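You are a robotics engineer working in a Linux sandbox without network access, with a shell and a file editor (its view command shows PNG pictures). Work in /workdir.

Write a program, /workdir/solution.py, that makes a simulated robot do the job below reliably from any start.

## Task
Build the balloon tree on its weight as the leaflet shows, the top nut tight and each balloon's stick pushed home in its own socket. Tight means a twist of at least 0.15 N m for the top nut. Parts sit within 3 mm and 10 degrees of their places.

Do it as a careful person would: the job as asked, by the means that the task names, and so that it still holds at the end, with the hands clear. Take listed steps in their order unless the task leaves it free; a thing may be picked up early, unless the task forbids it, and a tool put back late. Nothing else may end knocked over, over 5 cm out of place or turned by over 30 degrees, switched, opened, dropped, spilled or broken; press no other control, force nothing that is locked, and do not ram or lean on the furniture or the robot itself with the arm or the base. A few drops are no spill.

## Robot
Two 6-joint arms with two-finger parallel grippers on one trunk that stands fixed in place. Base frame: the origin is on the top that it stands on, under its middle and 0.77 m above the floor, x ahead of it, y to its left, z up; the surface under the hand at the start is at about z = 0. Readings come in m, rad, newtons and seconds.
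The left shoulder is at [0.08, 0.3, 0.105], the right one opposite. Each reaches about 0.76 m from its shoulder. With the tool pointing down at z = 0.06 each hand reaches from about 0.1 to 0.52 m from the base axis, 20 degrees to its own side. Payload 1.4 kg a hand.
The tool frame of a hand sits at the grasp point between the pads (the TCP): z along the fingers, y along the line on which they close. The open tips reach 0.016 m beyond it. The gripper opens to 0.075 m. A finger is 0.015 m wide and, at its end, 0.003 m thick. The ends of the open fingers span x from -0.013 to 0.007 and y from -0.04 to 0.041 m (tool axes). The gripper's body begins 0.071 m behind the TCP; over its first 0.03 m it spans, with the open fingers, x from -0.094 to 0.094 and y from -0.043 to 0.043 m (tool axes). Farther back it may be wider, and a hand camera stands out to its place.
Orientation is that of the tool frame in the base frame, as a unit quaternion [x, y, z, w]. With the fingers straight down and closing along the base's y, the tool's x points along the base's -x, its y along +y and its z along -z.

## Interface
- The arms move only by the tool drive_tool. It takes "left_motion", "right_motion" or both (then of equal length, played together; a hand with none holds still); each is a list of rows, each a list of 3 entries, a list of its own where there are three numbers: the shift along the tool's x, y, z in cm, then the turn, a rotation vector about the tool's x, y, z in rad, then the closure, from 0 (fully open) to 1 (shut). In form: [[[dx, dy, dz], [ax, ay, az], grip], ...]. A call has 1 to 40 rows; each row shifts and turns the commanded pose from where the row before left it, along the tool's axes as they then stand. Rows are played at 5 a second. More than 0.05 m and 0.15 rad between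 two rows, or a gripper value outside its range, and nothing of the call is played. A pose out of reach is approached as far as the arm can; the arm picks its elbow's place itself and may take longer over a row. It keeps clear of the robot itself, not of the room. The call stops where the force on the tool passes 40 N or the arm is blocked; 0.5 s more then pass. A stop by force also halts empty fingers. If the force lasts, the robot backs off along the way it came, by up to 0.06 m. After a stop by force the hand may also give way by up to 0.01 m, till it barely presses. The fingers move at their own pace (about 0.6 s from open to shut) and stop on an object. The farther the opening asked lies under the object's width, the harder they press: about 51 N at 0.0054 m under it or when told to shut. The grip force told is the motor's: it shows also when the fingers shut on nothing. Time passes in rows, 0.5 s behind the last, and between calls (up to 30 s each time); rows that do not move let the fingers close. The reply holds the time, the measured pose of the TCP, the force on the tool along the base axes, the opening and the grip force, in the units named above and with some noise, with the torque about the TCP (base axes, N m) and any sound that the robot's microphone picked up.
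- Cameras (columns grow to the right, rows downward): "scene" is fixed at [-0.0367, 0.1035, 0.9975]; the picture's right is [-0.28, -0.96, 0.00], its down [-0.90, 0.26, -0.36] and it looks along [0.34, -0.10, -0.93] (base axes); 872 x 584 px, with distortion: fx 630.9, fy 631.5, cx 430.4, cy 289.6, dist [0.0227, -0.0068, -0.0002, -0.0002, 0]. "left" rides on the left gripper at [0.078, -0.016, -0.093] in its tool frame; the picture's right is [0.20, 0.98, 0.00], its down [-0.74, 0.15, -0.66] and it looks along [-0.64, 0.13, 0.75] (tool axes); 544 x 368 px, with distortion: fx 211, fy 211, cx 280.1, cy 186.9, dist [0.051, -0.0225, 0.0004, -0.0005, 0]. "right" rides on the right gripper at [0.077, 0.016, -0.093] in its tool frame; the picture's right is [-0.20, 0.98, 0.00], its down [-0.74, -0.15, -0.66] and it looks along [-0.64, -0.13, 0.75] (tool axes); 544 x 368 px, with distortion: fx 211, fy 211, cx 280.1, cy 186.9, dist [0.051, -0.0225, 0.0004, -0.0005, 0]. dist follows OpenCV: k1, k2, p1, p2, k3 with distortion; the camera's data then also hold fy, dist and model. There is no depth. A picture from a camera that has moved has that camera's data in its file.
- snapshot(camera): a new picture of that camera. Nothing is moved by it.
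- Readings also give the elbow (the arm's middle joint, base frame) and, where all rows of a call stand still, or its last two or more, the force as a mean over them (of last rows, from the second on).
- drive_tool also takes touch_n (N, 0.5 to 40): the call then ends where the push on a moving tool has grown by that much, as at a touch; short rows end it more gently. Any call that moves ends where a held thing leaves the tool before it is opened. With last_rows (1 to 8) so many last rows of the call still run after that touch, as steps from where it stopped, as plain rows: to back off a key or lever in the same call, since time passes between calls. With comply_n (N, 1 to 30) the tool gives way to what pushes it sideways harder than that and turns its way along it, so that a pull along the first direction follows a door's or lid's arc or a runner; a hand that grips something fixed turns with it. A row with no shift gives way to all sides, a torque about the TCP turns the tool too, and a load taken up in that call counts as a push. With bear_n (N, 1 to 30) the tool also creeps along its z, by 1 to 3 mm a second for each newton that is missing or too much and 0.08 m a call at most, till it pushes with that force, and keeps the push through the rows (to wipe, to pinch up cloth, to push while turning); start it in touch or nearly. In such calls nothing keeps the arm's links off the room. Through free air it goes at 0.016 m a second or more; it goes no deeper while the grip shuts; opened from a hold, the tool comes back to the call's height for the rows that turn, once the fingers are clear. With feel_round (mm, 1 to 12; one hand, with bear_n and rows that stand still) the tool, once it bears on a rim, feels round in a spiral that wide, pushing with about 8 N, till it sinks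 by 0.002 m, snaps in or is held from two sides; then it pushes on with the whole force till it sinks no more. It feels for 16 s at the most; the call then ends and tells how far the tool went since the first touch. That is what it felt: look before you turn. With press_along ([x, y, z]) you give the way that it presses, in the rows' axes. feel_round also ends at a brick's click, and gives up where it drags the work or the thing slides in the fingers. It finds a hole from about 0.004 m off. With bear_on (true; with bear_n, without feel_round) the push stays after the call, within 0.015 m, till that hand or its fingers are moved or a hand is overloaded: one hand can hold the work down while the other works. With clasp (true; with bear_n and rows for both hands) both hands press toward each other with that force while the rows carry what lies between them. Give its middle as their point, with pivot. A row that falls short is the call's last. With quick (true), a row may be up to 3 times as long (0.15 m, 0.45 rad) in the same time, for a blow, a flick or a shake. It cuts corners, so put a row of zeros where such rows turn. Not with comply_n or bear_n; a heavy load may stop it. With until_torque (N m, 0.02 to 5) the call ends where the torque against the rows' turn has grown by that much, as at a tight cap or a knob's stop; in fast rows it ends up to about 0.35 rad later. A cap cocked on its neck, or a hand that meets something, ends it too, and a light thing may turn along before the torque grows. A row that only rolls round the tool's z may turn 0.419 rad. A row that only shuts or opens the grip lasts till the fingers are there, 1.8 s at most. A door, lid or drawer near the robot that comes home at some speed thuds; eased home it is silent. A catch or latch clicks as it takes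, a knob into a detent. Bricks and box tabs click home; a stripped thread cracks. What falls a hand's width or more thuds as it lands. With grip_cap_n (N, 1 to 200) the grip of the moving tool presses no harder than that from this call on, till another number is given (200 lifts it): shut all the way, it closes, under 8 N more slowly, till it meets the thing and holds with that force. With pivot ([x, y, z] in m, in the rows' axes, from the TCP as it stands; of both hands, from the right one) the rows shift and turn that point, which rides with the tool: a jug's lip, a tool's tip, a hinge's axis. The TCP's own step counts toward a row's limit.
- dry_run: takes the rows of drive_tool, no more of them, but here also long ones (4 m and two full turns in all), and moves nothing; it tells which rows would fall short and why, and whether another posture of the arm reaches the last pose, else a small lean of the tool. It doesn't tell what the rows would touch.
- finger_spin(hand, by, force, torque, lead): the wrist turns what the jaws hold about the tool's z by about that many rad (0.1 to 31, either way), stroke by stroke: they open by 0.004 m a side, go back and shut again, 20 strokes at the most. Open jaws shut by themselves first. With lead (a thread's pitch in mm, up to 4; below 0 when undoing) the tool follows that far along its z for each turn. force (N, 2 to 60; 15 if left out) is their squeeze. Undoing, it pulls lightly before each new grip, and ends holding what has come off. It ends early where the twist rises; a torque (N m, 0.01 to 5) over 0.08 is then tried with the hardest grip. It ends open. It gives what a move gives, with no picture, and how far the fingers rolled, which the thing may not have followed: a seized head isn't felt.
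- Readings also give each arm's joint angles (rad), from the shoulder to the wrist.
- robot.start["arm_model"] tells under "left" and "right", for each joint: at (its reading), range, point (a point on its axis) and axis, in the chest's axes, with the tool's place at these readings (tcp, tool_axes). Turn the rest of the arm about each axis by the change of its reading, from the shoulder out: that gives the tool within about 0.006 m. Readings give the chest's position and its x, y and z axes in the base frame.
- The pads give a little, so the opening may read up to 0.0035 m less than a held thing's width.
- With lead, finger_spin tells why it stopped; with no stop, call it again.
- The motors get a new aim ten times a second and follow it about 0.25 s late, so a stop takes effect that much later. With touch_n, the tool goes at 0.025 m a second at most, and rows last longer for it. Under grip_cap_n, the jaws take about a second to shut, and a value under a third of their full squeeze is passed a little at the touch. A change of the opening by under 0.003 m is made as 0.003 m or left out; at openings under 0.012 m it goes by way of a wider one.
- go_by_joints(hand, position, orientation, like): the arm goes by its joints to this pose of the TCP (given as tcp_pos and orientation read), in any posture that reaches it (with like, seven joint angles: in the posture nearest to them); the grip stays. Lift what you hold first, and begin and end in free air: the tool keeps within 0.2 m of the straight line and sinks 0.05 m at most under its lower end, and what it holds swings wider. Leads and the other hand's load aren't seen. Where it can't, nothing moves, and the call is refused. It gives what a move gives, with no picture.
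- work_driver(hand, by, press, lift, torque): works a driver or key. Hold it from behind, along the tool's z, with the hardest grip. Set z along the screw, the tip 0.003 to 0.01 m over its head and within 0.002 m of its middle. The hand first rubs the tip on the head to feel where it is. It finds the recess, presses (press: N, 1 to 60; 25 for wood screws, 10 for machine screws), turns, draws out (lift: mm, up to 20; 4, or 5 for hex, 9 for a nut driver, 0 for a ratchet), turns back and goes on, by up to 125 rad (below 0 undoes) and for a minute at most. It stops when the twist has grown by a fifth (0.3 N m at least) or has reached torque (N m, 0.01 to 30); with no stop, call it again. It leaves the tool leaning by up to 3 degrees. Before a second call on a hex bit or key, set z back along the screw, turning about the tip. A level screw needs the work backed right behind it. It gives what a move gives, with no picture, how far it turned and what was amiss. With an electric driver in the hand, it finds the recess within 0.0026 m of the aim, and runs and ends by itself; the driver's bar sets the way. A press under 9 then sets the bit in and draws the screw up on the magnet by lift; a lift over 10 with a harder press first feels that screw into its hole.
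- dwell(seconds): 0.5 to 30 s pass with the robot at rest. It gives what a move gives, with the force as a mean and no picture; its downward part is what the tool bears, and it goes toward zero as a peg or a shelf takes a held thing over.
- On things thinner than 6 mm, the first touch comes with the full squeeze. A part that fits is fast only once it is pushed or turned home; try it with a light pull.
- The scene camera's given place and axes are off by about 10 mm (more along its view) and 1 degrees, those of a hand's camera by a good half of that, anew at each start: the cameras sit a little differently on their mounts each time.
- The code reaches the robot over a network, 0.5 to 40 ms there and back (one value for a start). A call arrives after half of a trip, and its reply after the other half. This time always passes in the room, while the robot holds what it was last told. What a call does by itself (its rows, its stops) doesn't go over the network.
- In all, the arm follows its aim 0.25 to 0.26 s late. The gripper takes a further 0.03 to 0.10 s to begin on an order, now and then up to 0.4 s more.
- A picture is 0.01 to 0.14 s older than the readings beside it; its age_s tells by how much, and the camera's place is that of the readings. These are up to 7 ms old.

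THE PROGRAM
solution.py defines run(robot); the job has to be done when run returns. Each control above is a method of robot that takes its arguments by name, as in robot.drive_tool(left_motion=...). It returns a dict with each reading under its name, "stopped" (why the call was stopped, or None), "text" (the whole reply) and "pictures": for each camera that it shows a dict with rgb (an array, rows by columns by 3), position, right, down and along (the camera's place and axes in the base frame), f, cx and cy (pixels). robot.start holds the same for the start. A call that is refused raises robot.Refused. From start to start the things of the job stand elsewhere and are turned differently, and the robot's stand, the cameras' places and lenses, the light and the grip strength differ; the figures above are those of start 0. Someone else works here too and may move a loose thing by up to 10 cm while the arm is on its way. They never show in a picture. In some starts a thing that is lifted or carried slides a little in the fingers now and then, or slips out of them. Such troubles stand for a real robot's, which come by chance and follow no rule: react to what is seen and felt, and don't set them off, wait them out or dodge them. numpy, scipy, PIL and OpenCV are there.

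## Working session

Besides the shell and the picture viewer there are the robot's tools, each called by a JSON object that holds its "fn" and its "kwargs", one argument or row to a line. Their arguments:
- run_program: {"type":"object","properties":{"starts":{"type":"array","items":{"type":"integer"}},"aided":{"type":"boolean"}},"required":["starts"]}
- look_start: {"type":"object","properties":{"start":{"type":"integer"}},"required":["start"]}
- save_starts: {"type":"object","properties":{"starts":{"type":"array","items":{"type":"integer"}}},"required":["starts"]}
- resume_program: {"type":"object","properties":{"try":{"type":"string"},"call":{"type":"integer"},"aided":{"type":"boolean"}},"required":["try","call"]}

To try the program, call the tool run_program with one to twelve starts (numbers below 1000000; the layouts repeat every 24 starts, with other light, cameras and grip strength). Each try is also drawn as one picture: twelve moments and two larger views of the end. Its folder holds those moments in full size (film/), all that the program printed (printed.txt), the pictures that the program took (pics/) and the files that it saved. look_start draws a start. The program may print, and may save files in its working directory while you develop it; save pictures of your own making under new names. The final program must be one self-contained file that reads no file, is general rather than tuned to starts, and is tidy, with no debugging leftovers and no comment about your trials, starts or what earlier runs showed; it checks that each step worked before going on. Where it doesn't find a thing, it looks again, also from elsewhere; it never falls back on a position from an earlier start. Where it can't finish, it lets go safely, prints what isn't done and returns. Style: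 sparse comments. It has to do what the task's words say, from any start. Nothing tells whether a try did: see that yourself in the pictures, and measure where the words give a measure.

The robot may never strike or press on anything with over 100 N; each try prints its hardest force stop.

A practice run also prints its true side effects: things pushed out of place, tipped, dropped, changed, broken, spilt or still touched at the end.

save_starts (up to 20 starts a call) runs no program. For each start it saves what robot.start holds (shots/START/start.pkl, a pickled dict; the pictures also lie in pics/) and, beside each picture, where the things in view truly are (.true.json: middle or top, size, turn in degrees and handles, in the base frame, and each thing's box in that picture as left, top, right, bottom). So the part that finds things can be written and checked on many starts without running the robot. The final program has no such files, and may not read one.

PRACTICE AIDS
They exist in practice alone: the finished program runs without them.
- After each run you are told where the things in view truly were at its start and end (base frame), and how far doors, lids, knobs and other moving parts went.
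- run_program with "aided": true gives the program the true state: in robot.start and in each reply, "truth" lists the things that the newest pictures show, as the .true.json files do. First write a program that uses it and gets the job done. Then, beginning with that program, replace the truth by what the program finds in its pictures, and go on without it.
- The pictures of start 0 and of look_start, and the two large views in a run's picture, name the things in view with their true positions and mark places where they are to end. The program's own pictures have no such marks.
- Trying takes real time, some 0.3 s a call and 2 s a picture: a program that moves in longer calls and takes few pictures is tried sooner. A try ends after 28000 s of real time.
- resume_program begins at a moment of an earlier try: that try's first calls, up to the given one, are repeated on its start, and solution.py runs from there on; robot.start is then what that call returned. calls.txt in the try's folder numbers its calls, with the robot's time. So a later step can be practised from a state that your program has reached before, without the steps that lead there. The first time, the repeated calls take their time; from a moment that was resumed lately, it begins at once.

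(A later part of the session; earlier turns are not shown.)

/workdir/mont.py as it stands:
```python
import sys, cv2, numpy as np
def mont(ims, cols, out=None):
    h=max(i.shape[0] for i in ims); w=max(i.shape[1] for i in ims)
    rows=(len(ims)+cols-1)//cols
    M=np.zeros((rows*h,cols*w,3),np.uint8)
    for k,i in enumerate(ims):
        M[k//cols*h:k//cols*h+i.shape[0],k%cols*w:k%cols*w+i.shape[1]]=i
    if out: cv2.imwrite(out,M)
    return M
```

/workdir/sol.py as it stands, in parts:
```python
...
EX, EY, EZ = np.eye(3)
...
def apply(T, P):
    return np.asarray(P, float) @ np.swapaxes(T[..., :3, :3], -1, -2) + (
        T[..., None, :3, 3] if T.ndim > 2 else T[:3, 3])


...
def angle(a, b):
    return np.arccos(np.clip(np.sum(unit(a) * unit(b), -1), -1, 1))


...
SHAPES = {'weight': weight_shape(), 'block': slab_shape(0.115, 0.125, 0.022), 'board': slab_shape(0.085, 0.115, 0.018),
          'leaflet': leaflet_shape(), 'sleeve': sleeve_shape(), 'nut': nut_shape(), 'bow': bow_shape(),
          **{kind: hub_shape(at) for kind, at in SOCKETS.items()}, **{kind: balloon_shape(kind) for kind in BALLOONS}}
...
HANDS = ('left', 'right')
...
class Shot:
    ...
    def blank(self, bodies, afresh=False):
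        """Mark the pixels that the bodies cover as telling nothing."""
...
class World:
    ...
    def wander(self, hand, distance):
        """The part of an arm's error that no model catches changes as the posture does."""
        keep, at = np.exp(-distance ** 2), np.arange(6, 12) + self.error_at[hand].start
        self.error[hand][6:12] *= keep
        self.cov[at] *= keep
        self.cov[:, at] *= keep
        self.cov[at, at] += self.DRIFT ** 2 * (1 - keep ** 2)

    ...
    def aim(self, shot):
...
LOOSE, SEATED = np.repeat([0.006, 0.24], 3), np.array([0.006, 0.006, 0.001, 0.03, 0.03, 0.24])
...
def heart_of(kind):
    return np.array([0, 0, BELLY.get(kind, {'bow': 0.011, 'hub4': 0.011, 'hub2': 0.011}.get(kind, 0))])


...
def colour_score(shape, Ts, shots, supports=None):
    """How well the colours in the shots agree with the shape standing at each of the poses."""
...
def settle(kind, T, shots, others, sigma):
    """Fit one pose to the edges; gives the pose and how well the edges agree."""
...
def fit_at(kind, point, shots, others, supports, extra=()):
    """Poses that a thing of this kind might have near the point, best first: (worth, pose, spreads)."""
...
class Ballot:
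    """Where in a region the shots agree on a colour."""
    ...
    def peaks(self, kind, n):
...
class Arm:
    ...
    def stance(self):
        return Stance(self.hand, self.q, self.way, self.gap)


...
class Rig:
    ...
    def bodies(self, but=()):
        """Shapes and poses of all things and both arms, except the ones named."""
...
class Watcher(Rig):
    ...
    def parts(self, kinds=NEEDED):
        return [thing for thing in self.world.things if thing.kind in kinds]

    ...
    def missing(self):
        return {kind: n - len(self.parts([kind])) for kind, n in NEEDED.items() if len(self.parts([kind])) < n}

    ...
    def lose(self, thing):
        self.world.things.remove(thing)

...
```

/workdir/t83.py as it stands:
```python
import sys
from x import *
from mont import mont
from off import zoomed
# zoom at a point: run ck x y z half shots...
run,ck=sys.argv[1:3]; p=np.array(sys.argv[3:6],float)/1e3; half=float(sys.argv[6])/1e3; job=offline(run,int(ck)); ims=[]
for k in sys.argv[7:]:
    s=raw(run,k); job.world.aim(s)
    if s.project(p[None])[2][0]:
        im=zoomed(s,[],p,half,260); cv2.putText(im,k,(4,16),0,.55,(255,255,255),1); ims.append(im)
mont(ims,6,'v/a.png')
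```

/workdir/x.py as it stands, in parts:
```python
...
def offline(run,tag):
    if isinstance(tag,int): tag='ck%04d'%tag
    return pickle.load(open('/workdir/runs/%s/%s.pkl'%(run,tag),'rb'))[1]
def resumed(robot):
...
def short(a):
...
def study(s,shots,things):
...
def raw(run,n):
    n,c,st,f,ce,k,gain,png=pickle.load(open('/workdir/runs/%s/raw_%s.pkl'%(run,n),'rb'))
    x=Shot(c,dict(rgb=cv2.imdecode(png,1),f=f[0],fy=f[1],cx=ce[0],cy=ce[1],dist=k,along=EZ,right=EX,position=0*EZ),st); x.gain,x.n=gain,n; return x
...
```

View /workdir/v/b.png

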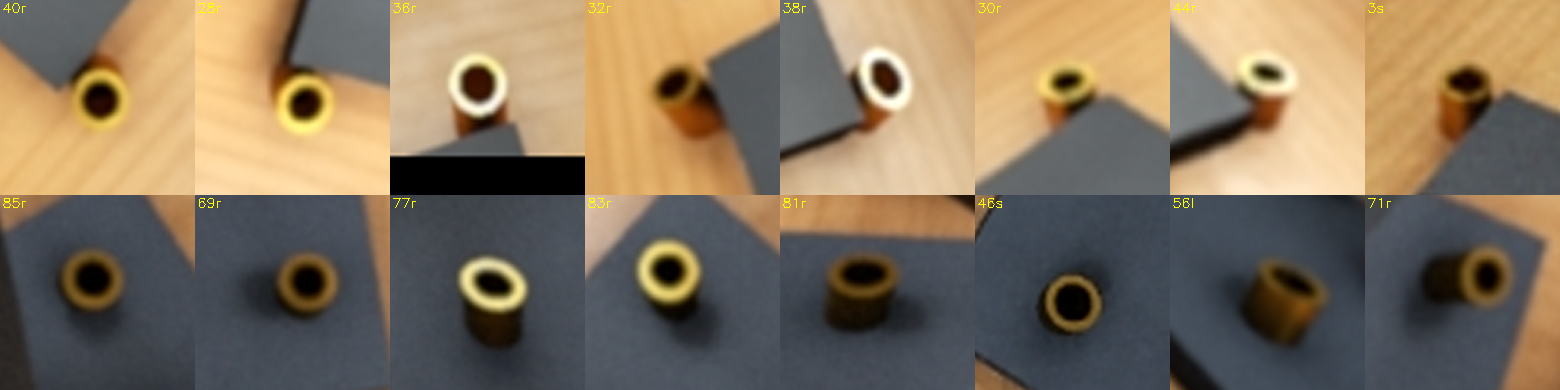

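View /workdir/v/a.png

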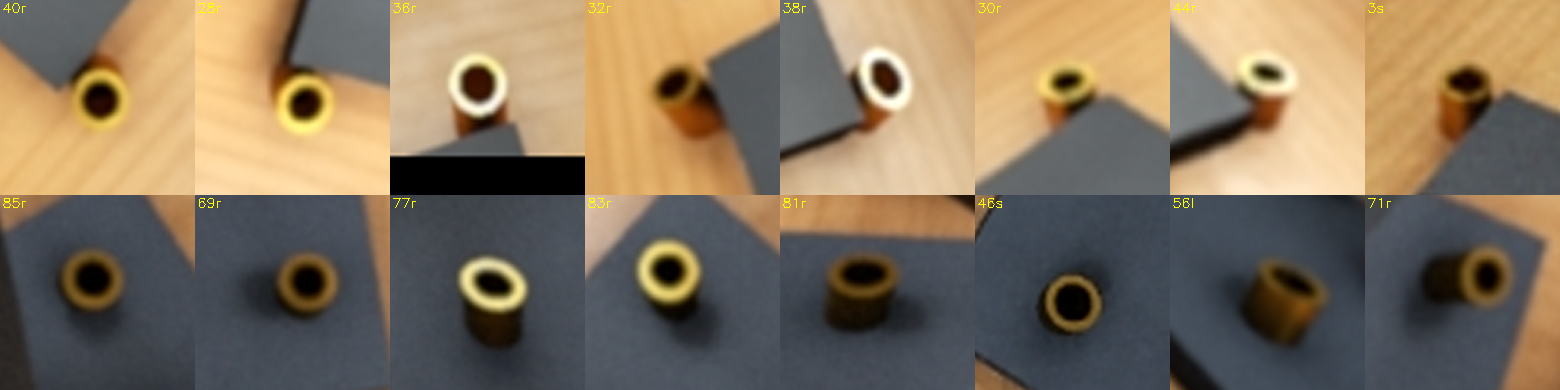

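```bash
cd /workdir && python - <<'E'
s=open('x.py').read()
s=s.replace("""    if isinstance(tag,int): tag='ck%04d'%tag
""","""    if isinstance(tag,int): tag='ck%04d'%min((int(f[-8:-4]) for f in glob.glob('/workdir/runs/%s/ck[0-9]*.pkl'%run)),key=lambda n:abs(n-tag))
""")
open('x.py','w').write(s)
E
export OMP_NUM_THREADS=1; python t83.py 040_start23 58 316 -401 18 35 53r 55r 56s 121r 123r 26r 28r 30r 32r 34r 36r 38r 40r 42r 44r 133l 136l; cp v/a.png v/b.png; python t83.py 040_start23 389 212 662 20 60 384l 386l 392l 394l 339l 341l 343l 345l 347l
```

```text
(no output)
```

View /workdir/v/b.png

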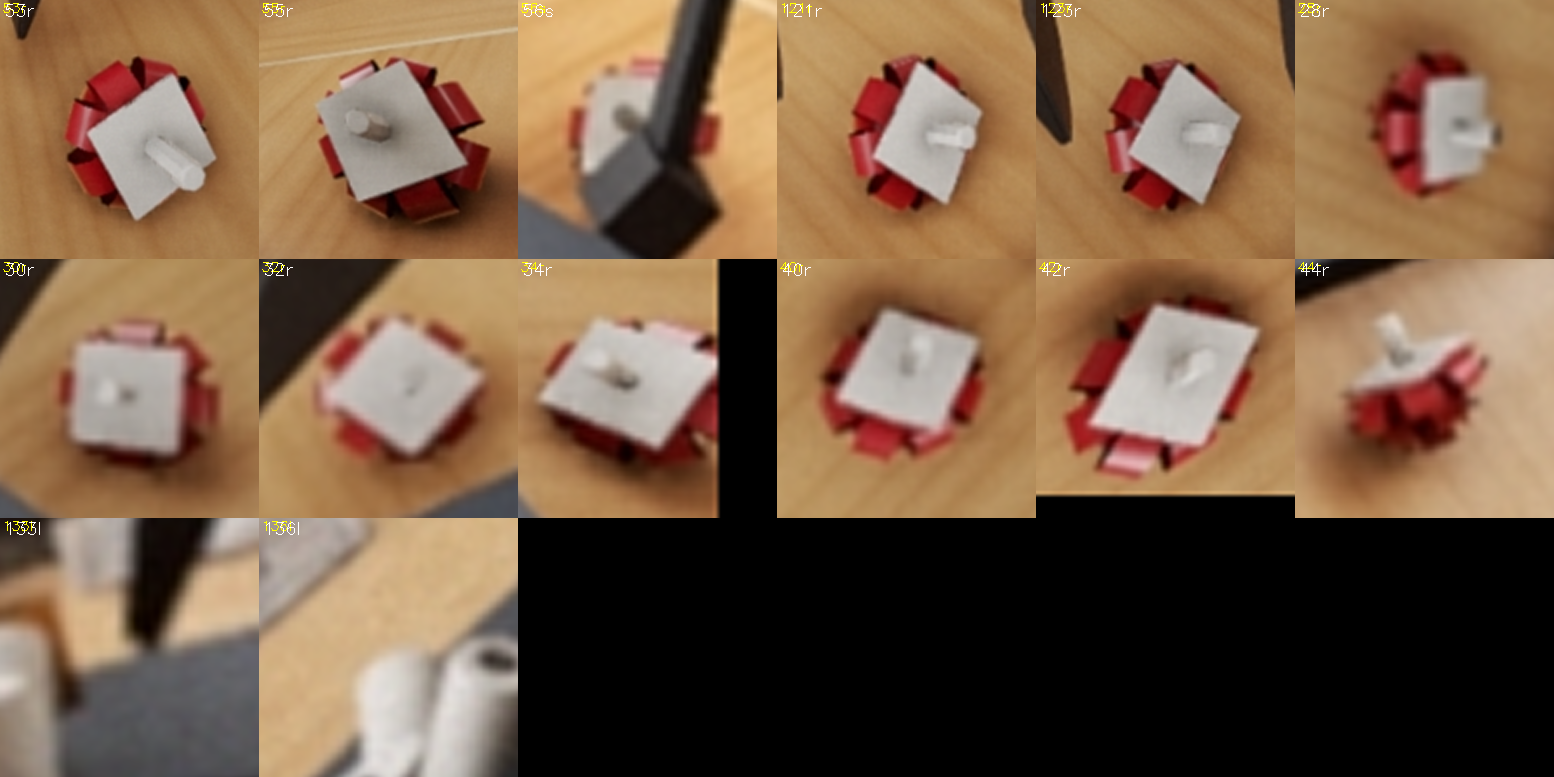

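View /workdir/v/a.png

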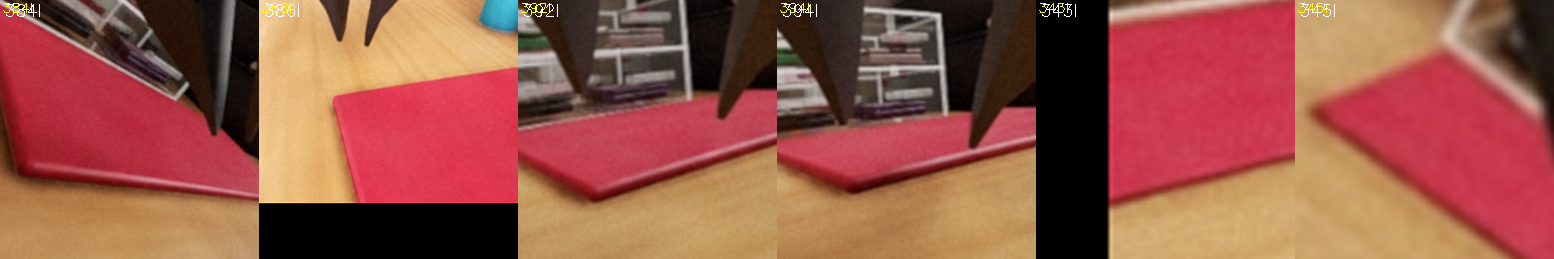

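```bash
cd /workdir && cat > t84.py <<'E'
import sys,re
from x import *
PICS[0]=False
def exams(run):
    """(kind, job, shots) of each examine in a run"""
    L=open('runs/%s/log.txt'%run).read()
    for m in re.finditer(r'examine (\w+) #(\d+)[^\n]*\n(?:.*\n)*?\s*gather [^\n]*?-> ([^\n]*?) missing[^\n]*#(\d+)',L):
        kind,a,b=m.group(1),int(m.group(2)),int(m.group(4))
        ck=max(int(f[-8:-4]) for f in glob.glob('runs/%s/ck[0-9]*.pkl'%run) if int(f[-8:-4])<=a)
        job=offline(run,ck)
        ks=sorted([f.split('raw_')[1][:-4] for f in glob.glob('runs/%s/raw_*.pkl'%run) if a<int(f.split('raw_')[1][:-5])<=b],key=lambda k:int(k[:-1]))
        shots=[raw(run,k) for k in ks]
        for t in job.world.things: t.shape=SHAPES[t.kind]
        for hh in HANDS:
            st=shots[-1].stance[hh]; job.arms[hh].q,job.arms[hh].way,job.arms[hh].gap=st.q,st.way,st.gap; job.world.wander(hh,1.0)
        for s in shots: job.world.aim(s); s.blank([],afresh=True)
        job.study(shots[:-1],[])
        ts=[t for t in job.parts([kind]) if t.parent is None and not t.sure] or [t for t in job.parts([kind]) if t.parent is None]
        if ts: yield kind,job,ts[0],shots,m.group(3),a
if __name__=='__main__':
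    run,want=sys.argv[1:3]
    for kind,job,t,shots,res,a in exams(run):
        if kind!=want: continue
        point=apply(t.T,heart_of(kind)); job.lose(t); known=job.bodies(HANDS)
        print(a,kind,'prior',short(t.T),np.degrees(angle(t.T[:3,2],EZ)).round(),'was',res,[s.n for s in shots])
        for s in shots: s.blank(known[2:],afresh=True)
        b=Ballot(shots,point[:2]-.12,point[:2]+.12)
        for s in shots: s.blank(known[2:],afresh=True)
        for p in b.peaks(kind,4)+[point]:
            print('  peak',(p*1e3).round(),' | '.join('%.2f %s t%d'%(w,short(T),np.degrees(angle(T[:3,2],EZ))) for w,T,_ in fit_at(kind,p,shots,known,known[:2])[:4]))
        T,ag=settle(kind,t.T,shots,known,LOOSE); print('  prior settle',round(ag,2),colour_score(t.shape,T[None],shots).round(2),short(T),np.degrees(angle(T[:3,2],EZ)).round())
        if len(sys.argv)<4: break
E
export OMP_NUM_THREADS=1; python t84.py 040_start23 bow all | head -14; python t84.py 040_start17 hub2 all | head -16;  python t83.py 040_start17 310 211 -339 14 50 304r 305r 306r 307r 308s 363r 365r 421r 423r 479r 481r 537r 539r 28r 30r 32r 40r 42r
```

```text
50 bow prior [ 314 -393   23] 132.0 was bow[ 312 -404   12]/t39 ['53r', '55r', '56s']
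  peak [ 312. -423.   12.] 0.94 [ 312 -394   23] t129 | 0.93 [ 319 -398   23] t129 | 0.86 [ 311 -398   18] t113 | 0.85 [ 317 -399   11] t38
  peak [ 326. -402.   28.] 1.07 [ 311 -403   11] t39 | 0.92 [ 315 -396   23] t129 | 0.91 [ 318 -398   26] t179 | 0.90 [ 313 -398   24] t131
  peak [ 305. -381.   12.] 1.12 [ 314 -403   12] t39 | 1.08 [ 311 -403   11] t39 | 0.88 [ 315 -399   24] t130 | 0.85 [ 312 -402   13] t39
  peak [ 298. -402.   12.] 0.89 [ 317 -400   23] t130 | 0.89 [ 315 -396   22] t128 | 0.87 [ 315 -399   24] t130 | 0.84 [ 315 -399   18] t135
  peak [ 313. -401.   15.] 0.96 [ 319 -398   23] t129 | 0.95 [ 316 -396   22] t134 | 0.90 [ 315 -398   21] t143 | 0.88 [ 314 -404   12] t0
  prior settle 0.38 [0.6] [ 314 -393   25] 127.0
382 bow prior [201 656  13] 39.0 was bow[212 662  12]/t38 ['384l', '386l', '387s']
  peak [321. 683.  28.] 0.86 [333 682  22] t129 | 0.85 [327 682  22] t128 | 0.73 [324 677  11] t57
  peak [223. 648.  45.] 0.99 [207 662  12] t38 | 0.97 [214 663  13] t39 | 0.86 [222 660  22] t61 | 0.85 [223 659  22] t53
  peak [307. 725.  28.] 0.85 [304 715  23] t129
  peak [202. 690.  28.] 0.94 [205 704  11] t39
  peak [203. 649.  21.] 1.00 [209 661  12] t39 | 0.88 [208 663  11] t47 | 0.81 [210 664  23] t94 | 0.81 [210 662  13] t71
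  prior settle 0.21 [0.65] [205 661  11] 47.0
301 hub2 prior [ 214 -328   13] 89.0 was  ['305r', '307r', '308s']
  peak [ 208. -332.   28.] 
  peak [ 229. -353.   12.] 
  peak [ 187. -325.   28.] 
  peak [ 229. -451.   45.] 
  peak [ 209. -338.   13.] 0.90 [ 215 -329   14] t90 | 0.85 [ 215 -329   14] t88
  prior settle 0.48 [0.52] [ 215 -329   14] 90.0
361 hub2 prior [ 215 -328   14] 90.0 was  ['363r', '365r', '366s']
  peak [ 208. -332.   28.] 
  peak [ 229. -353.   12.] 
  peak [ 180. -311.   45.] 
  peak [ 187. -339.   12.] 0.78 [ 214 -331   14] t89
  peak [ 209. -338.   14.] 0.76 [ 214 -331   14] t89 | 0.66 [ 204 -345   18] t113
  prior settle 0.41 [0.49] [ 214 -329   14] 90.0
419 hub2 prior [ 215 -328   13] 90.0 was  ['421r', '423r', '424s']
  peak [ 208. -332.   28.] 0.81 [ 215 -329   14] t89Traceback (most recent call last):
  File "/workdir/t83.py", line 8, in <module>
    s=raw(run,k); job.world.aim(s)
  File "/workdir/x.py", line 129, in raw
    n,c,st,f,ce,k,gain,png=pickle.load(open('/workdir/runs/%s/raw_%s.pkl'%(run,n),'rb'))
                                       ~~~~^^^^^^^^^^^^^^^^^^^^^^^^^^^^^^^^^^^^^^^^^^^^
FileNotFoundError: [Errno 2] No such file or directory: '/workdir/runs/040_start17/raw_304r.pkl'
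```

View /workdir/v/a.png

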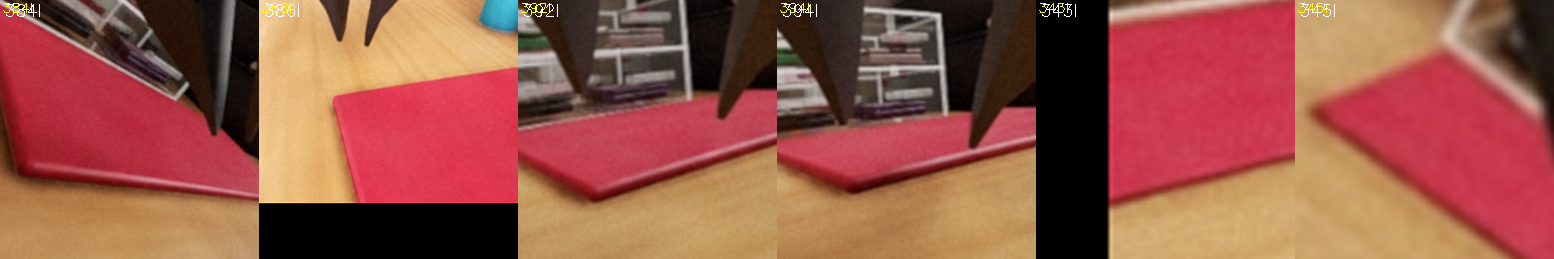

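```bash
cd /workdir && sed -i 's/^    s=raw(run,k); job.world.aim(s)/    if not os.path.exists("runs\/%s\/raw_%s.pkl"%(run,k)): continue\n    s=raw(run,k); job.world.aim(s)/; s/ cv2.putText([^;]*;//' t83.py && export OMP_NUM_THREADS=1; python t83.py 040_start17 310 211 -339 14 50 305r 307r 308s 363r 365r 421r 423r 479r 481r 537r 539r 28r 30r 32r 40r 42r; cat src/b0_paint.py src/b1_shape.py
```

```text
# ---------------------------------------------------------------- colours

PAINTS = ['wood', 'grey', 'navy', 'white', 'gold', 'red', 'rose', 'pink', 'purple', 'teal', 'plain', 'any']
BOARD_TINT = np.array([0.98, 1, 1.07])


def paint_table():
    """For each paint, how well each of 32 x 32 x 32 colours suits it."""
    c = (np.indices((32, 32, 32)).reshape(3, -1).T + 0.5) / 32
    h, s, v = cv2.cvtColor(c[None].astype(np.float32), cv2.COLOR_RGB2HSV)[0].T

    def band(x, lo, hi=9, soft=0.1):
        return np.clip((x - lo) / soft + 0.5, 0, 1) * np.clip((hi - x) / soft + 0.5, 0, 1)

    def hue(lo, hi):
        return band(wrap(h - (lo + hi) / 2, 360), (lo - hi) / 2, (hi - lo) / 2, 7)

    gold = hue(14, 66) * band(s, 0.74 - 0.035 * np.clip(h - 39, 0, 12)) * band(v, 0.05)
    warm = hue(10, 70) * band(s, 0.07, 0.36, 0.08)
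    return np.stack([
        hue(16, 48) * band(s, 0.24) * band(v, 0.25) * (1 - gold),
        band(s * v, -1, 0.1, 0.04) * band(s, -1, 0.45, 0.3) * band(v, -1, 0.56) * (1 - 0.6 * warm * band(v, 0.27)),
        hue(208, 258) * band(s, 0.28) * band(v, -1, 0.62) + 0.4 * band(v, -1, 0.1, 0.05),
        band(s, -1, 0.25) * band(v, 0.53) + 0.7 * warm * band(v, 0.24, 0.53),
        gold,
        hue(350, 370) * band(s, 0.8 - 0.4 * v, 9, 0.15),
        hue(322, 358) * band(s, 0.13, 0.66),
        hue(324, 370) * band(s, 0.15) * band(v, 0.25),
        hue(256, 324) * band(s, 0.25) + 0.6 * hue(324, 340) * band(s, 0.6),
        hue(140, 202) * band(s, 0.3),
        band(s, -1, 0.36) * band(v, 0.06),
        np.full_like(h, 0.5)]).clip(0, 1).astype(np.float32)


PAINT_TABLE = paint_table()
PAINT = dict(zip(PAINTS, PAINT_TABLE))
GROUND = np.minimum(PAINT['wood'] + PAINT['grey'] + PAINT['navy'], 1)


def colour_code(rgb):
    c = np.clip(rgb * 32, 0, 31).astype(np.int16)
    return c[..., 0] * 1024 + c[..., 1] * 32 + c[..., 2]


# ---------------------------------------------------------------- solid models

FAR, CELL = 0.075, 0.003


def circle(radius, z, n=24):
    a = (np.arange(n) + 0.5) * 2 * PI / n
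    return np.c_[radius * np.cos(a), radius * np.sin(a), np.full(n, z)]


def drum(r0, z0, r1, z1, n=24):
    return np.vstack([circle(r0, z0, n), circle(r1, z1, n)])


def brick(x, y, z):
    return np.array([[a, b, c] for a in x for b in y for c in z], float)


def square(half, z):
    return circle(half * np.sqrt(2), z, 4)


def spread_out(points, n):
    chosen, far = [], norm(points - points.mean(0))
    for _ in range(min(n, len(points))):
        chosen.append(points[far.argmax()])
        far = np.minimum(far if len(chosen) > 1 else 9, norm(points - chosen[-1]))
    return chosen


class Shape:
    """A union of convex solids, with sample points on every edge that a picture can show."""

    def __init__(self, step):
        self.step, self.solids, self.rows, self.probes = step, [], [], []

    def edge(self, a, b, n1, n2, sharp, paint, slop):
        length = norm(b - a)
        n = max(1, int(round(length / self.step)))
        for s in (np.arange(n) + 0.5) / n:
            self.rows.append(np.r_[a + s * (b - a), (b - a) / length, n1, n2,
                                   sharp, PAINTS.index(paint), slop, length / n])

    def probe(self, points, normal, paint):
        """Points at which a picture should show the paint."""
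        self.probes += [np.r_[p, normal, PAINTS.index(paint)] for p in points]
        return self

    def solid(self, points, paint=None, slop=1e-4, creases=True, at=np.eye(4), probes=12):
        points = apply(at, points)
        hull = ConvexHull(points)
        planes = hull.equations[np.unique(hull.equations.round(5), axis=0, return_index=True)[1]]
        corners = points[hull.vertices]
        middle = (corners.min(0) + corners.max(0)) / 2
        self.solids.append((planes, middle, norm(corners - middle).max(), corners))
        for p in spread_out(corners, probes if paint else 0):
            inward = unit(corners.mean(0) - p)
            self.probe([p + inward * (0.002 + 2 * slop)], -inward, paint)
        for i, others in enumerate(hull.neighbors if paint else []):
            for k, j in enumerate(others):
                n1, n2 = hull.equations[i, :3], hull.equations[j, :3]
                if j > i and n1 @ n2 < 0.99999:
                    a, b = points[np.delete(hull.simplices[i], k)]
                    self.edge(a, b, n1, n2, creases and n1 @ n2 < 0.6, paint, slop)
        return self

    def outline(self, points, normal, paint, closed=True, slop=1e-4, at=np.eye(4)):
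        """A hole's rim or a printed line; the paint lies to the right, seen against the normal."""
        points, normal = apply(at, points), at[:3, :3] @ normal
        ends = np.roll(points, -1, 0) if closed else points[1:]
        for a, b in zip(points, ends):
            self.edge(a, b, normal, normal, 2, paint, slop)
        return self

    def done(self, fold=1):
        """fold: how many times the shape repeats round its z axis (0 if it is round)."""
        self.fold, self.probes, self.field = fold, np.array(self.probes), None
        rows = np.array(self.rows).reshape(-1, 16)
        touched = sum((rows[:, :3] @ s[0][:, :3].T + s[0][:, 3]).max(1) < 1e-5 for s in self.solids)
        rows = rows[touched < 2]
        self.P, self.T, self.N1, self.N2 = (rows[:, k:k + 3] for k in (0, 3, 6, 9))
        self.sharp, self.paint = rows[:, 12].astype(int), rows[:, 13].astype(int)
        self.slop, self.length = rows[:, 14], rows[:, 15]
        self.corners = np.vstack([s[3] for s in self.solids])
        self.middle = (self.corners.min(0) + self.corners.max(0)) / 2
        self.radius = norm(self.corners - self.middle).max()
        self.low, self.high = self.corners.min(0) - FAR, self.corners.max(0) + FAR
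        return self

    def contour(self, eye):
        """Edge samples that face the eye, and for each the side on which its paint lies."""
        to_eye = unit(eye - self.P)
        f1, f2 = np.sum(self.N1 * to_eye, 1), np.sum(self.N2 * to_eye, 1)
        rim = (f1 > 0) != (f2 > 0)
        crease = (self.sharp > 0) & (np.minimum(f1, f2) > 0.12)
        i = np.flatnonzero(rim | crease)
        outward = np.where(self.sharp[i, None] == 2, np.cross(self.N1[i], self.T[i]),
                           self.N1[i] + self.N2[i])
        return i, outward, rim[i] | (self.sharp[i] == 2)

    def hides(self, eye, P, grow=-2e-4):
        """Whether the lines from the eye to the points pass through the shape."""
        hit = np.zeros(len(P), bool)
        D = P - eye
        DD = np.sum(D * D, 1)

        def passing(middle, radius):
            s = np.clip(D @ (middle - eye) / DD, 0, 1)
            return norm(eye + s[:, None] * D - middle) < radius + max(grow, 0)

        if not passing(self.middle, self.radius).any():
            return hit
        for planes, middle, radius, _ in self.solids:
            i = np.flatnonzero(passing(middle, radius) & ~hit)
            if len(i):
                height = planes[:, :3] @ eye + planes[:, 3] - grow
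                rate = D[i] @ planes[:, :3].T
                s = -height / np.where(np.abs(rate) < 1e-12, 1e-12, rate)
                enter = np.where(rate < 0, s, 0).max(1)
                leave = np.where(rate >= 0, s, 1).min(1)
                hit[i] = np.maximum(enter, 0) < np.minimum(leave, 1)
        return hit

    def depth(self, P):
        return np.min([(P @ planes[:, :3].T + planes[:, 3]).max(-1) for planes, *_ in self.solids], 0)

    def distance(self, P):
        """Distance of points from the shape: hardly ever too large, and cut off at FAR."""
        d = np.full(len(P), FAR)
        near = np.flatnonzero(((P > self.low) & (P < self.high)).all(1))
        if sum(len(s[0]) for s in self.solids) < 45:
            d[near] = self.depth(P[near])
        elif len(near):
            if self.field is None:
                axes = [np.arange(a, b + CELL, CELL) for a, b in zip(self.low, self.high)]
                self.field = np.array([self.depth(sheet) for sheet in np.stack(np.meshgrid(*axes, indexing='ij'), -1)])
            d[near] = ndimage.map_coordinates(self.field, (P[near] - self.low).T / CELL, order=1, mode='nearest')
        return np.minimum(d, FAR)
```

```bash
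cd /workdir && cat src/d_sight.py; sed -n '/^SOCKETS/,/^HEART/p' src/c_models.py;  sed -n '/^def inflated/,/^def finger_shape/p' src/c_models.py
```

```text
# ---------------------------------------------------------------- pictures

HANDS = ('left', 'right')


def camera_pose(picture):
    return pose(frame(picture['along'], picture['right']), picture['position'])


class Shot:
    """One picture; C is the camera's pose and bodies are the (shape, pose) pairs of the robot."""

    def __init__(self, camera, picture, stance):
        self.camera, self.stance = camera, stance
        self.rgb = np.ascontiguousarray(picture['rgb'][..., :3], np.uint8)
        self.gain, self.codes = np.float32([1, 1, 1]) / 255, None
        self.f = np.array([picture['f'], picture.get('fy', picture['f'])])
        self.centre = np.array([picture['cx'], picture['cy']])
        self.k = np.array(picture.get('dist', np.zeros(5)), float)
        self.size = np.array(self.rgb.shape[1::-1])
        self.C, self.bodies = camera_pose(picture), []
        self.slack = np.zeros(12)

    def project(self, P):
        """Pixels, depths and whether the points lie within the picture."""
        Q = (P - self.C[:3, 3]) @ self.C[:3, :3]
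        depth = np.maximum(Q[..., 2], 1e-4)
        x, y = Q[..., 0] / depth, Q[..., 1] / depth
        r2 = x * x + y * y
        r = np.minimum(r2, 2.8)
        k1, k2, p1, p2, k3 = self.k
        scale = 1 + r * (k1 + r * (k2 + r * k3))
        uv = np.stack([x * scale + 2 * p1 * x * y + p2 * (r + 2 * x * x),
                       y * scale + 2 * p2 * x * y + p1 * (r + 2 * y * y)], -1) * self.f + self.centre
        return uv, depth, (depth > 0.015) & (r2 < 2.8) & ((uv > 2) & (uv < self.size - 3)).all(-1)

    def colours(self, uv):
        flat = np.clip(uv, -9, 9999).reshape(-1, 2).astype(np.float32)
        rows = np.zeros((len(flat) // 1024 + 1, 1024, 2), np.float32)
        rows.reshape(-1, 2)[:len(flat)] = flat
        out = cv2.remap(self.rgb, rows, None, cv2.INTER_LINEAR, borderMode=cv2.BORDER_REPLICATE)
        return out.reshape(-1, 3)[:len(flat)].reshape(uv.shape[:-1] + (3,)) * self.gain

    def blank(self, bodies, afresh=False):
        """Mark the pixels that the bodies cover as telling nothing."""
        if afresh or self.codes is None:
            self.codes = colour_code(self.rgb * self.gain)
            bodies = self.bodies + bodies
        for shape, T in bodies:
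            for *_, corners in shape.solids:
                uv, depth, _ = self.project(apply(T, corners))
                if depth.min() > 0.01:
                    hull = cv2.convexHull(np.clip(uv, -5000, 5000).round().astype(np.int32))
                    cv2.fillConvexPoly(self.codes, hull, -1)
                    cv2.polylines(self.codes, [hull], True, -1, 3)

    def look_up(self, P):
        """Colour codes at the points; -1 where they can't be seen."""
        uv, _, inside = self.project(P)
        u, v = np.moveaxis((uv * inside[..., None] + 0.5).astype(np.int32), -1, 0)
        return np.where(inside, self.codes[v, u], -1)

    def hidden(self, P, bodies):
        out = np.zeros(len(P), bool)
        for shape, T in bodies:
            R, p = T[:3, :3], T[:3, 3]
            i = np.flatnonzero(~out)
            out[i] = shape.hides((self.C[:3, 3] - p) @ R, (P[i] - p) @ R)
        return out

    def in_front(self, shape, T, bodies):
        """Those bodies that might hide part of the shape."""
        if not bodies:
            return []
        eye = self.C[:3, 3]
        to = apply(T, shape.middle) - eye
        others = np.array([apply(B, s.middle) for s, B in bodies]) - eye
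        radii = np.array([s.radius for s, _ in bodies])
        spread = np.arcsin(np.minimum(radii / norm(others), 1)) + np.arcsin(min(shape.radius / norm(to), 1))
        near = ((angle(others, to) < spread) | (norm(others) < radii)) & (norm(others) - radii < norm(to) + shape.radius)
        return [b for b, k in zip(bodies, near) if k]


class Edges:
    """The visible edges of one shape in one shot, and where the picture has them."""

    def __init__(self, shot, shape, T, bodies, spacing=2.5):
        self.shot, self.shape = shot, shape
        eye = (shot.C[:3, 3] - T[:3, 3]) @ T[:3, :3]
        i, outward, rim = shape.contour(eye)
        P = apply(T, shape.P[i])
        uv, depth, inside = shot.project(P)
        along = shot.project(P + shape.T[i] @ T[:3, :3].T * 1e-4)[0] - uv
        pixels = norm(along) * 1e4 * shape.length[i]
        keep = inside & (np.diff(np.r_[0, np.cumsum(np.minimum(pixels / spacing, 1)) // 1]) > 0)
        keep[keep] = ~shape.hides(eye, shape.P[i[keep]])
        keep[keep] = ~shot.hidden(P[keep], shot.in_front(shape, T, bodies))
        self.i, self.rim = i[keep], rim[keep]
        aside = shot.project(P[keep] + outward[keep] @ T[:3, :3].T * 1e-4)[0] - uv[keep]
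        self.side = np.sign(along[keep, 0] * aside[:, 1] - along[keep, 1] * aside[:, 0] + 1e-12)
        self.count = len(self.i)

    def place(self, T):
        """Project the samples; W tells how far each moves across its edge for a twist of the shape."""
        shot, shape = self.shot, self.shape
        P = apply(T, shape.P[self.i])
        moved, depth, _ = shot.project(P + 1e-5 * np.vstack([np.zeros(3), np.eye(3)])[:, None])
        self.uv, self.scale = moved[0], shot.f[0] / depth[0]
        J = (moved[1:] - moved[0]) * 1e5
        along = unit(np.einsum('nk,knc->nc', shape.T[self.i] @ T[:3, :3].T, J))
        self.normal = np.c_[-along[:, 1], along[:, 0]] * self.side[:, None]
        g = np.einsum('knc,nc->nk', J, self.normal)
        self.W = np.hstack([g, np.cross(P, g)])
        arms = P - np.average(P, 0, shape.slop[self.i] ** 2)
        self.bent = np.cross(arms, g) / np.sqrt(np.average(norm(arms) ** 2, 0, shape.slop[self.i] ** 2) + 1e-6)

    def search(self, reach):
        """Look across each edge, up to reach pixels, for the step in colour that suits it best."""
        shape, n = self.shape, self.count
        reach = np.clip(reach + 2 * shape.slop[self.i] * self.scale, 2, 40)
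        step = np.maximum(reach / 16, 0.5)
        half = int(np.ceil((reach / step).max())) + 6
        t = np.arange(-half, half + 1) * step[:, None]
        line = self.uv[:, None] + t[..., None] * self.normal[:, None]
        beside = self.normal[:, None, ::-1] * [0.9, -0.9]
        rgb = self.shot.colours(np.stack([line - beside, line, line + beside])).mean(0)
        paint = PAINT_TABLE[shape.paint[self.i, None], colour_code(rgb)]
        slope = np.sqrt(np.sum((rgb[:, 2:] - rgb[:, :-2]) ** 2, -1))
        slope = (slope[:, :-2] + 2 * slope[:, 1:-1] + slope[:, 2:]) / 4
        a, b, c = slope[:, 3:-5], slope[:, 4:-4], slope[:, 5:-3]
        sums = np.cumsum(np.c_[np.zeros(n), paint], 1)
        mean = (sums[:, 4:] - sums[:, :-4]) / 4
        inner, outer = mean[:, :-9], mean[:, 9:]
        suits = np.where(self.rim[:, None], (0.15 + inner) * (1.1 - 0.7 * outer), 0.1 + 0.4 * (inner + outer))
        t = t[:, 6:-6]
        score = ((b >= a) & (b > c)) * b * b / (b * b + 0.05 ** 2) * suits * np.exp(-2 * (t / reach[:, None]) ** 2)
        score[np.abs(t) > reach[:, None]] = 0
        k = (np.arange(n), score.argmax(1))
        a, b, c = a[k], b[k], c[k]
        self.r = t[k] + step * np.clip((a - c) / np.minimum(2 * (a - 2 * b + c), -1e-9), -0.5, 0.5)
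        self.strength = b * b / (b * b + 0.05 ** 2) * np.minimum(suits[k] / 0.5, 1) * (score[k] > 0)
        self.trust = self.strength * score[k] / (score.sum(1) + 1e-9)
        self.sigma = np.sqrt(0.45 ** 2 + (shape.slop[self.i] * self.scale) ** 2 + (0.1 * reach) ** 2)

    def equations(self, wobble=8e-5):
        """Normal equations for a twist of the shape, allowing for bloom and for model error."""
        w = self.trust / self.sigma ** 2 / (1 + (self.r / (1.5 * self.sigma)) ** 2) ** 1.5
        w *= min(1, (60 / max(self.trust.sum(), 1)) ** 0.5) * 0.6
        slop = np.maximum(0.8 * self.shape.slop[self.i, None], wobble)
        J = np.c_[self.W, self.rim * (0.3 + 0.3 * self.shape.slop[self.i] * self.scale), self.W[:, :3] * slop, self.bent * slop]
        H, b = J.T @ (J * w[:, None]), J.T @ (w * self.r)
        K = H[:6, 6:] @ np.linalg.inv(H[6:, 6:] + np.eye(7))
        return H[:6, :6] - K @ H[6:, :6], b[:6] - K @ b[6:]

    def agreement(self):
        """The share of the edges that the picture bears out."""
        return np.sum(self.strength * np.exp(-0.25 * (self.r / self.sigma) ** 2)) / max(self.count, 1)


def adjoint(T):
    """Maps a twist in the axes of T to a twist about the base's origin."""
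    R, p = T[:3, :3], T[:3, 3]
    return np.block([[R, np.cross(p, R.T).T], [np.zeros((3, 3)), R]])
SOCKETS = {'hub4': socket_poses((45, 135, 225, 315), 50, 0.03175, 0.0216),
           'hub2': socket_poses((0, 180), 32, 0.0314, 0.0208)}


def hub_shape(sockets):
    s = Shape(0.002).solid(drum(0.014, 0, 0.014, HUB), 'white')
    s.outline(square(0.00515, HUB), EZ, 'white')
    s.outline(square(0.00515, 0), EZ, 'white', at=pose(rx(PI)))
    for at in sockets:
        s.solid(drum(0.0071, -0.021, 0.0071, 0, 16), 'white', at=at, probes=10)
        s.outline(circle(0.0033, 0, 12), EZ, 'white', at=at)
    return s.done(len(sockets))


def nut_shape():
    s = Shape(0.002).solid(drum(0.0127, -NUT / 2, 0.0127, NUT / 2), 'rose', 2e-4, probes=24)
    s.outline(circle(0.0032, NUT / 2, 12), EZ, 'rose')
    return s.outline(circle(0.0042, NUT / 2, 12), EZ, 'rose', at=pose(rx(PI))).done(0)


PEG = 0.0125


def bow_shape():
    s = Shape(0.002).solid(np.vstack([square(0.014, 0), square(0.014, 0.0015)]), 'plain', probes=0)
    s.probe(square(0.0115, 0), -EZ, 'white')
    s.solid(drum(0.003, -PEG, 0.003, 0.001, 12), 'plain', probes=0).probe([[0, 0, -0.011], [0, 0, -0.006]], -EZ, 'white')
    rings = ((0.015, 0.002), (0.02, 0.005), (0.019, 0.01), (0.0145, 0.019), (0.0065, 0.026))
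    return s.solid(np.vstack([circle(r, z, 16) for r, z in rings]), 'red', 15e-4, False, probes=30).done(4)


HEART = np.array([[0, 69], [13, 80], [36, 103], [40.5, 112], [41, 124], [34, 133], [21, 138.5], [7, 134], [0, 122]]) / 1000
def inflated(seam, apex):
    rings = [np.insert(apex + (np.array(seam) - apex) * np.cos(a), 1, 0.016 * np.sin(a), axis=1)
             for a in np.radians([0, 30, -30, 60, -60, 85, -85])]
    return np.vstack(rings)


def balloon_shape(kind):
    s = Shape(0.002)
    s.solid(np.vstack([circle(0.0018, 0, 12), drum(0.003, 0.001, 0.003, STICK + 0.001, 12)]), 'white', 1e-4, False, probes=0)
    s.solid(np.vstack([circle(0.003, STICK, 12), drum(0.008, 0.061, 0.008, 0.07, 12)]), 'white', 3e-4, False, probes=0)
    s.probe(brick([0], [0], np.linspace(0.024, 0.064, 14)), 0 * EZ, 'white')
    s.step, apex = 0.004, np.array([0, BELLY[kind]])
    if kind == 'teal':
        lobes = [circle(0.04, 0, 20)[:, :2] + apex]
    elif kind == 'star':
        a = np.arange(10) * PI / 5
        rim = np.c_[np.sin(a), np.cos(a)] * np.tile([0.0415, 0.0258], 5)[:, None] + apex
        lobes = [[rim[k - 1], rim[k], rim[k + 1], apex] for k in range(0, 10, 2)]
    else:
        lobes = [HEART, HEART * [-1, 1]]
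    for seam in lobes:
        s.solid(inflated(seam, apex), 'gold' if kind == 'star' else kind, 1e-3, False, probes=40 // len(lobes))
    return s.done(2)


def finger_shape():
```

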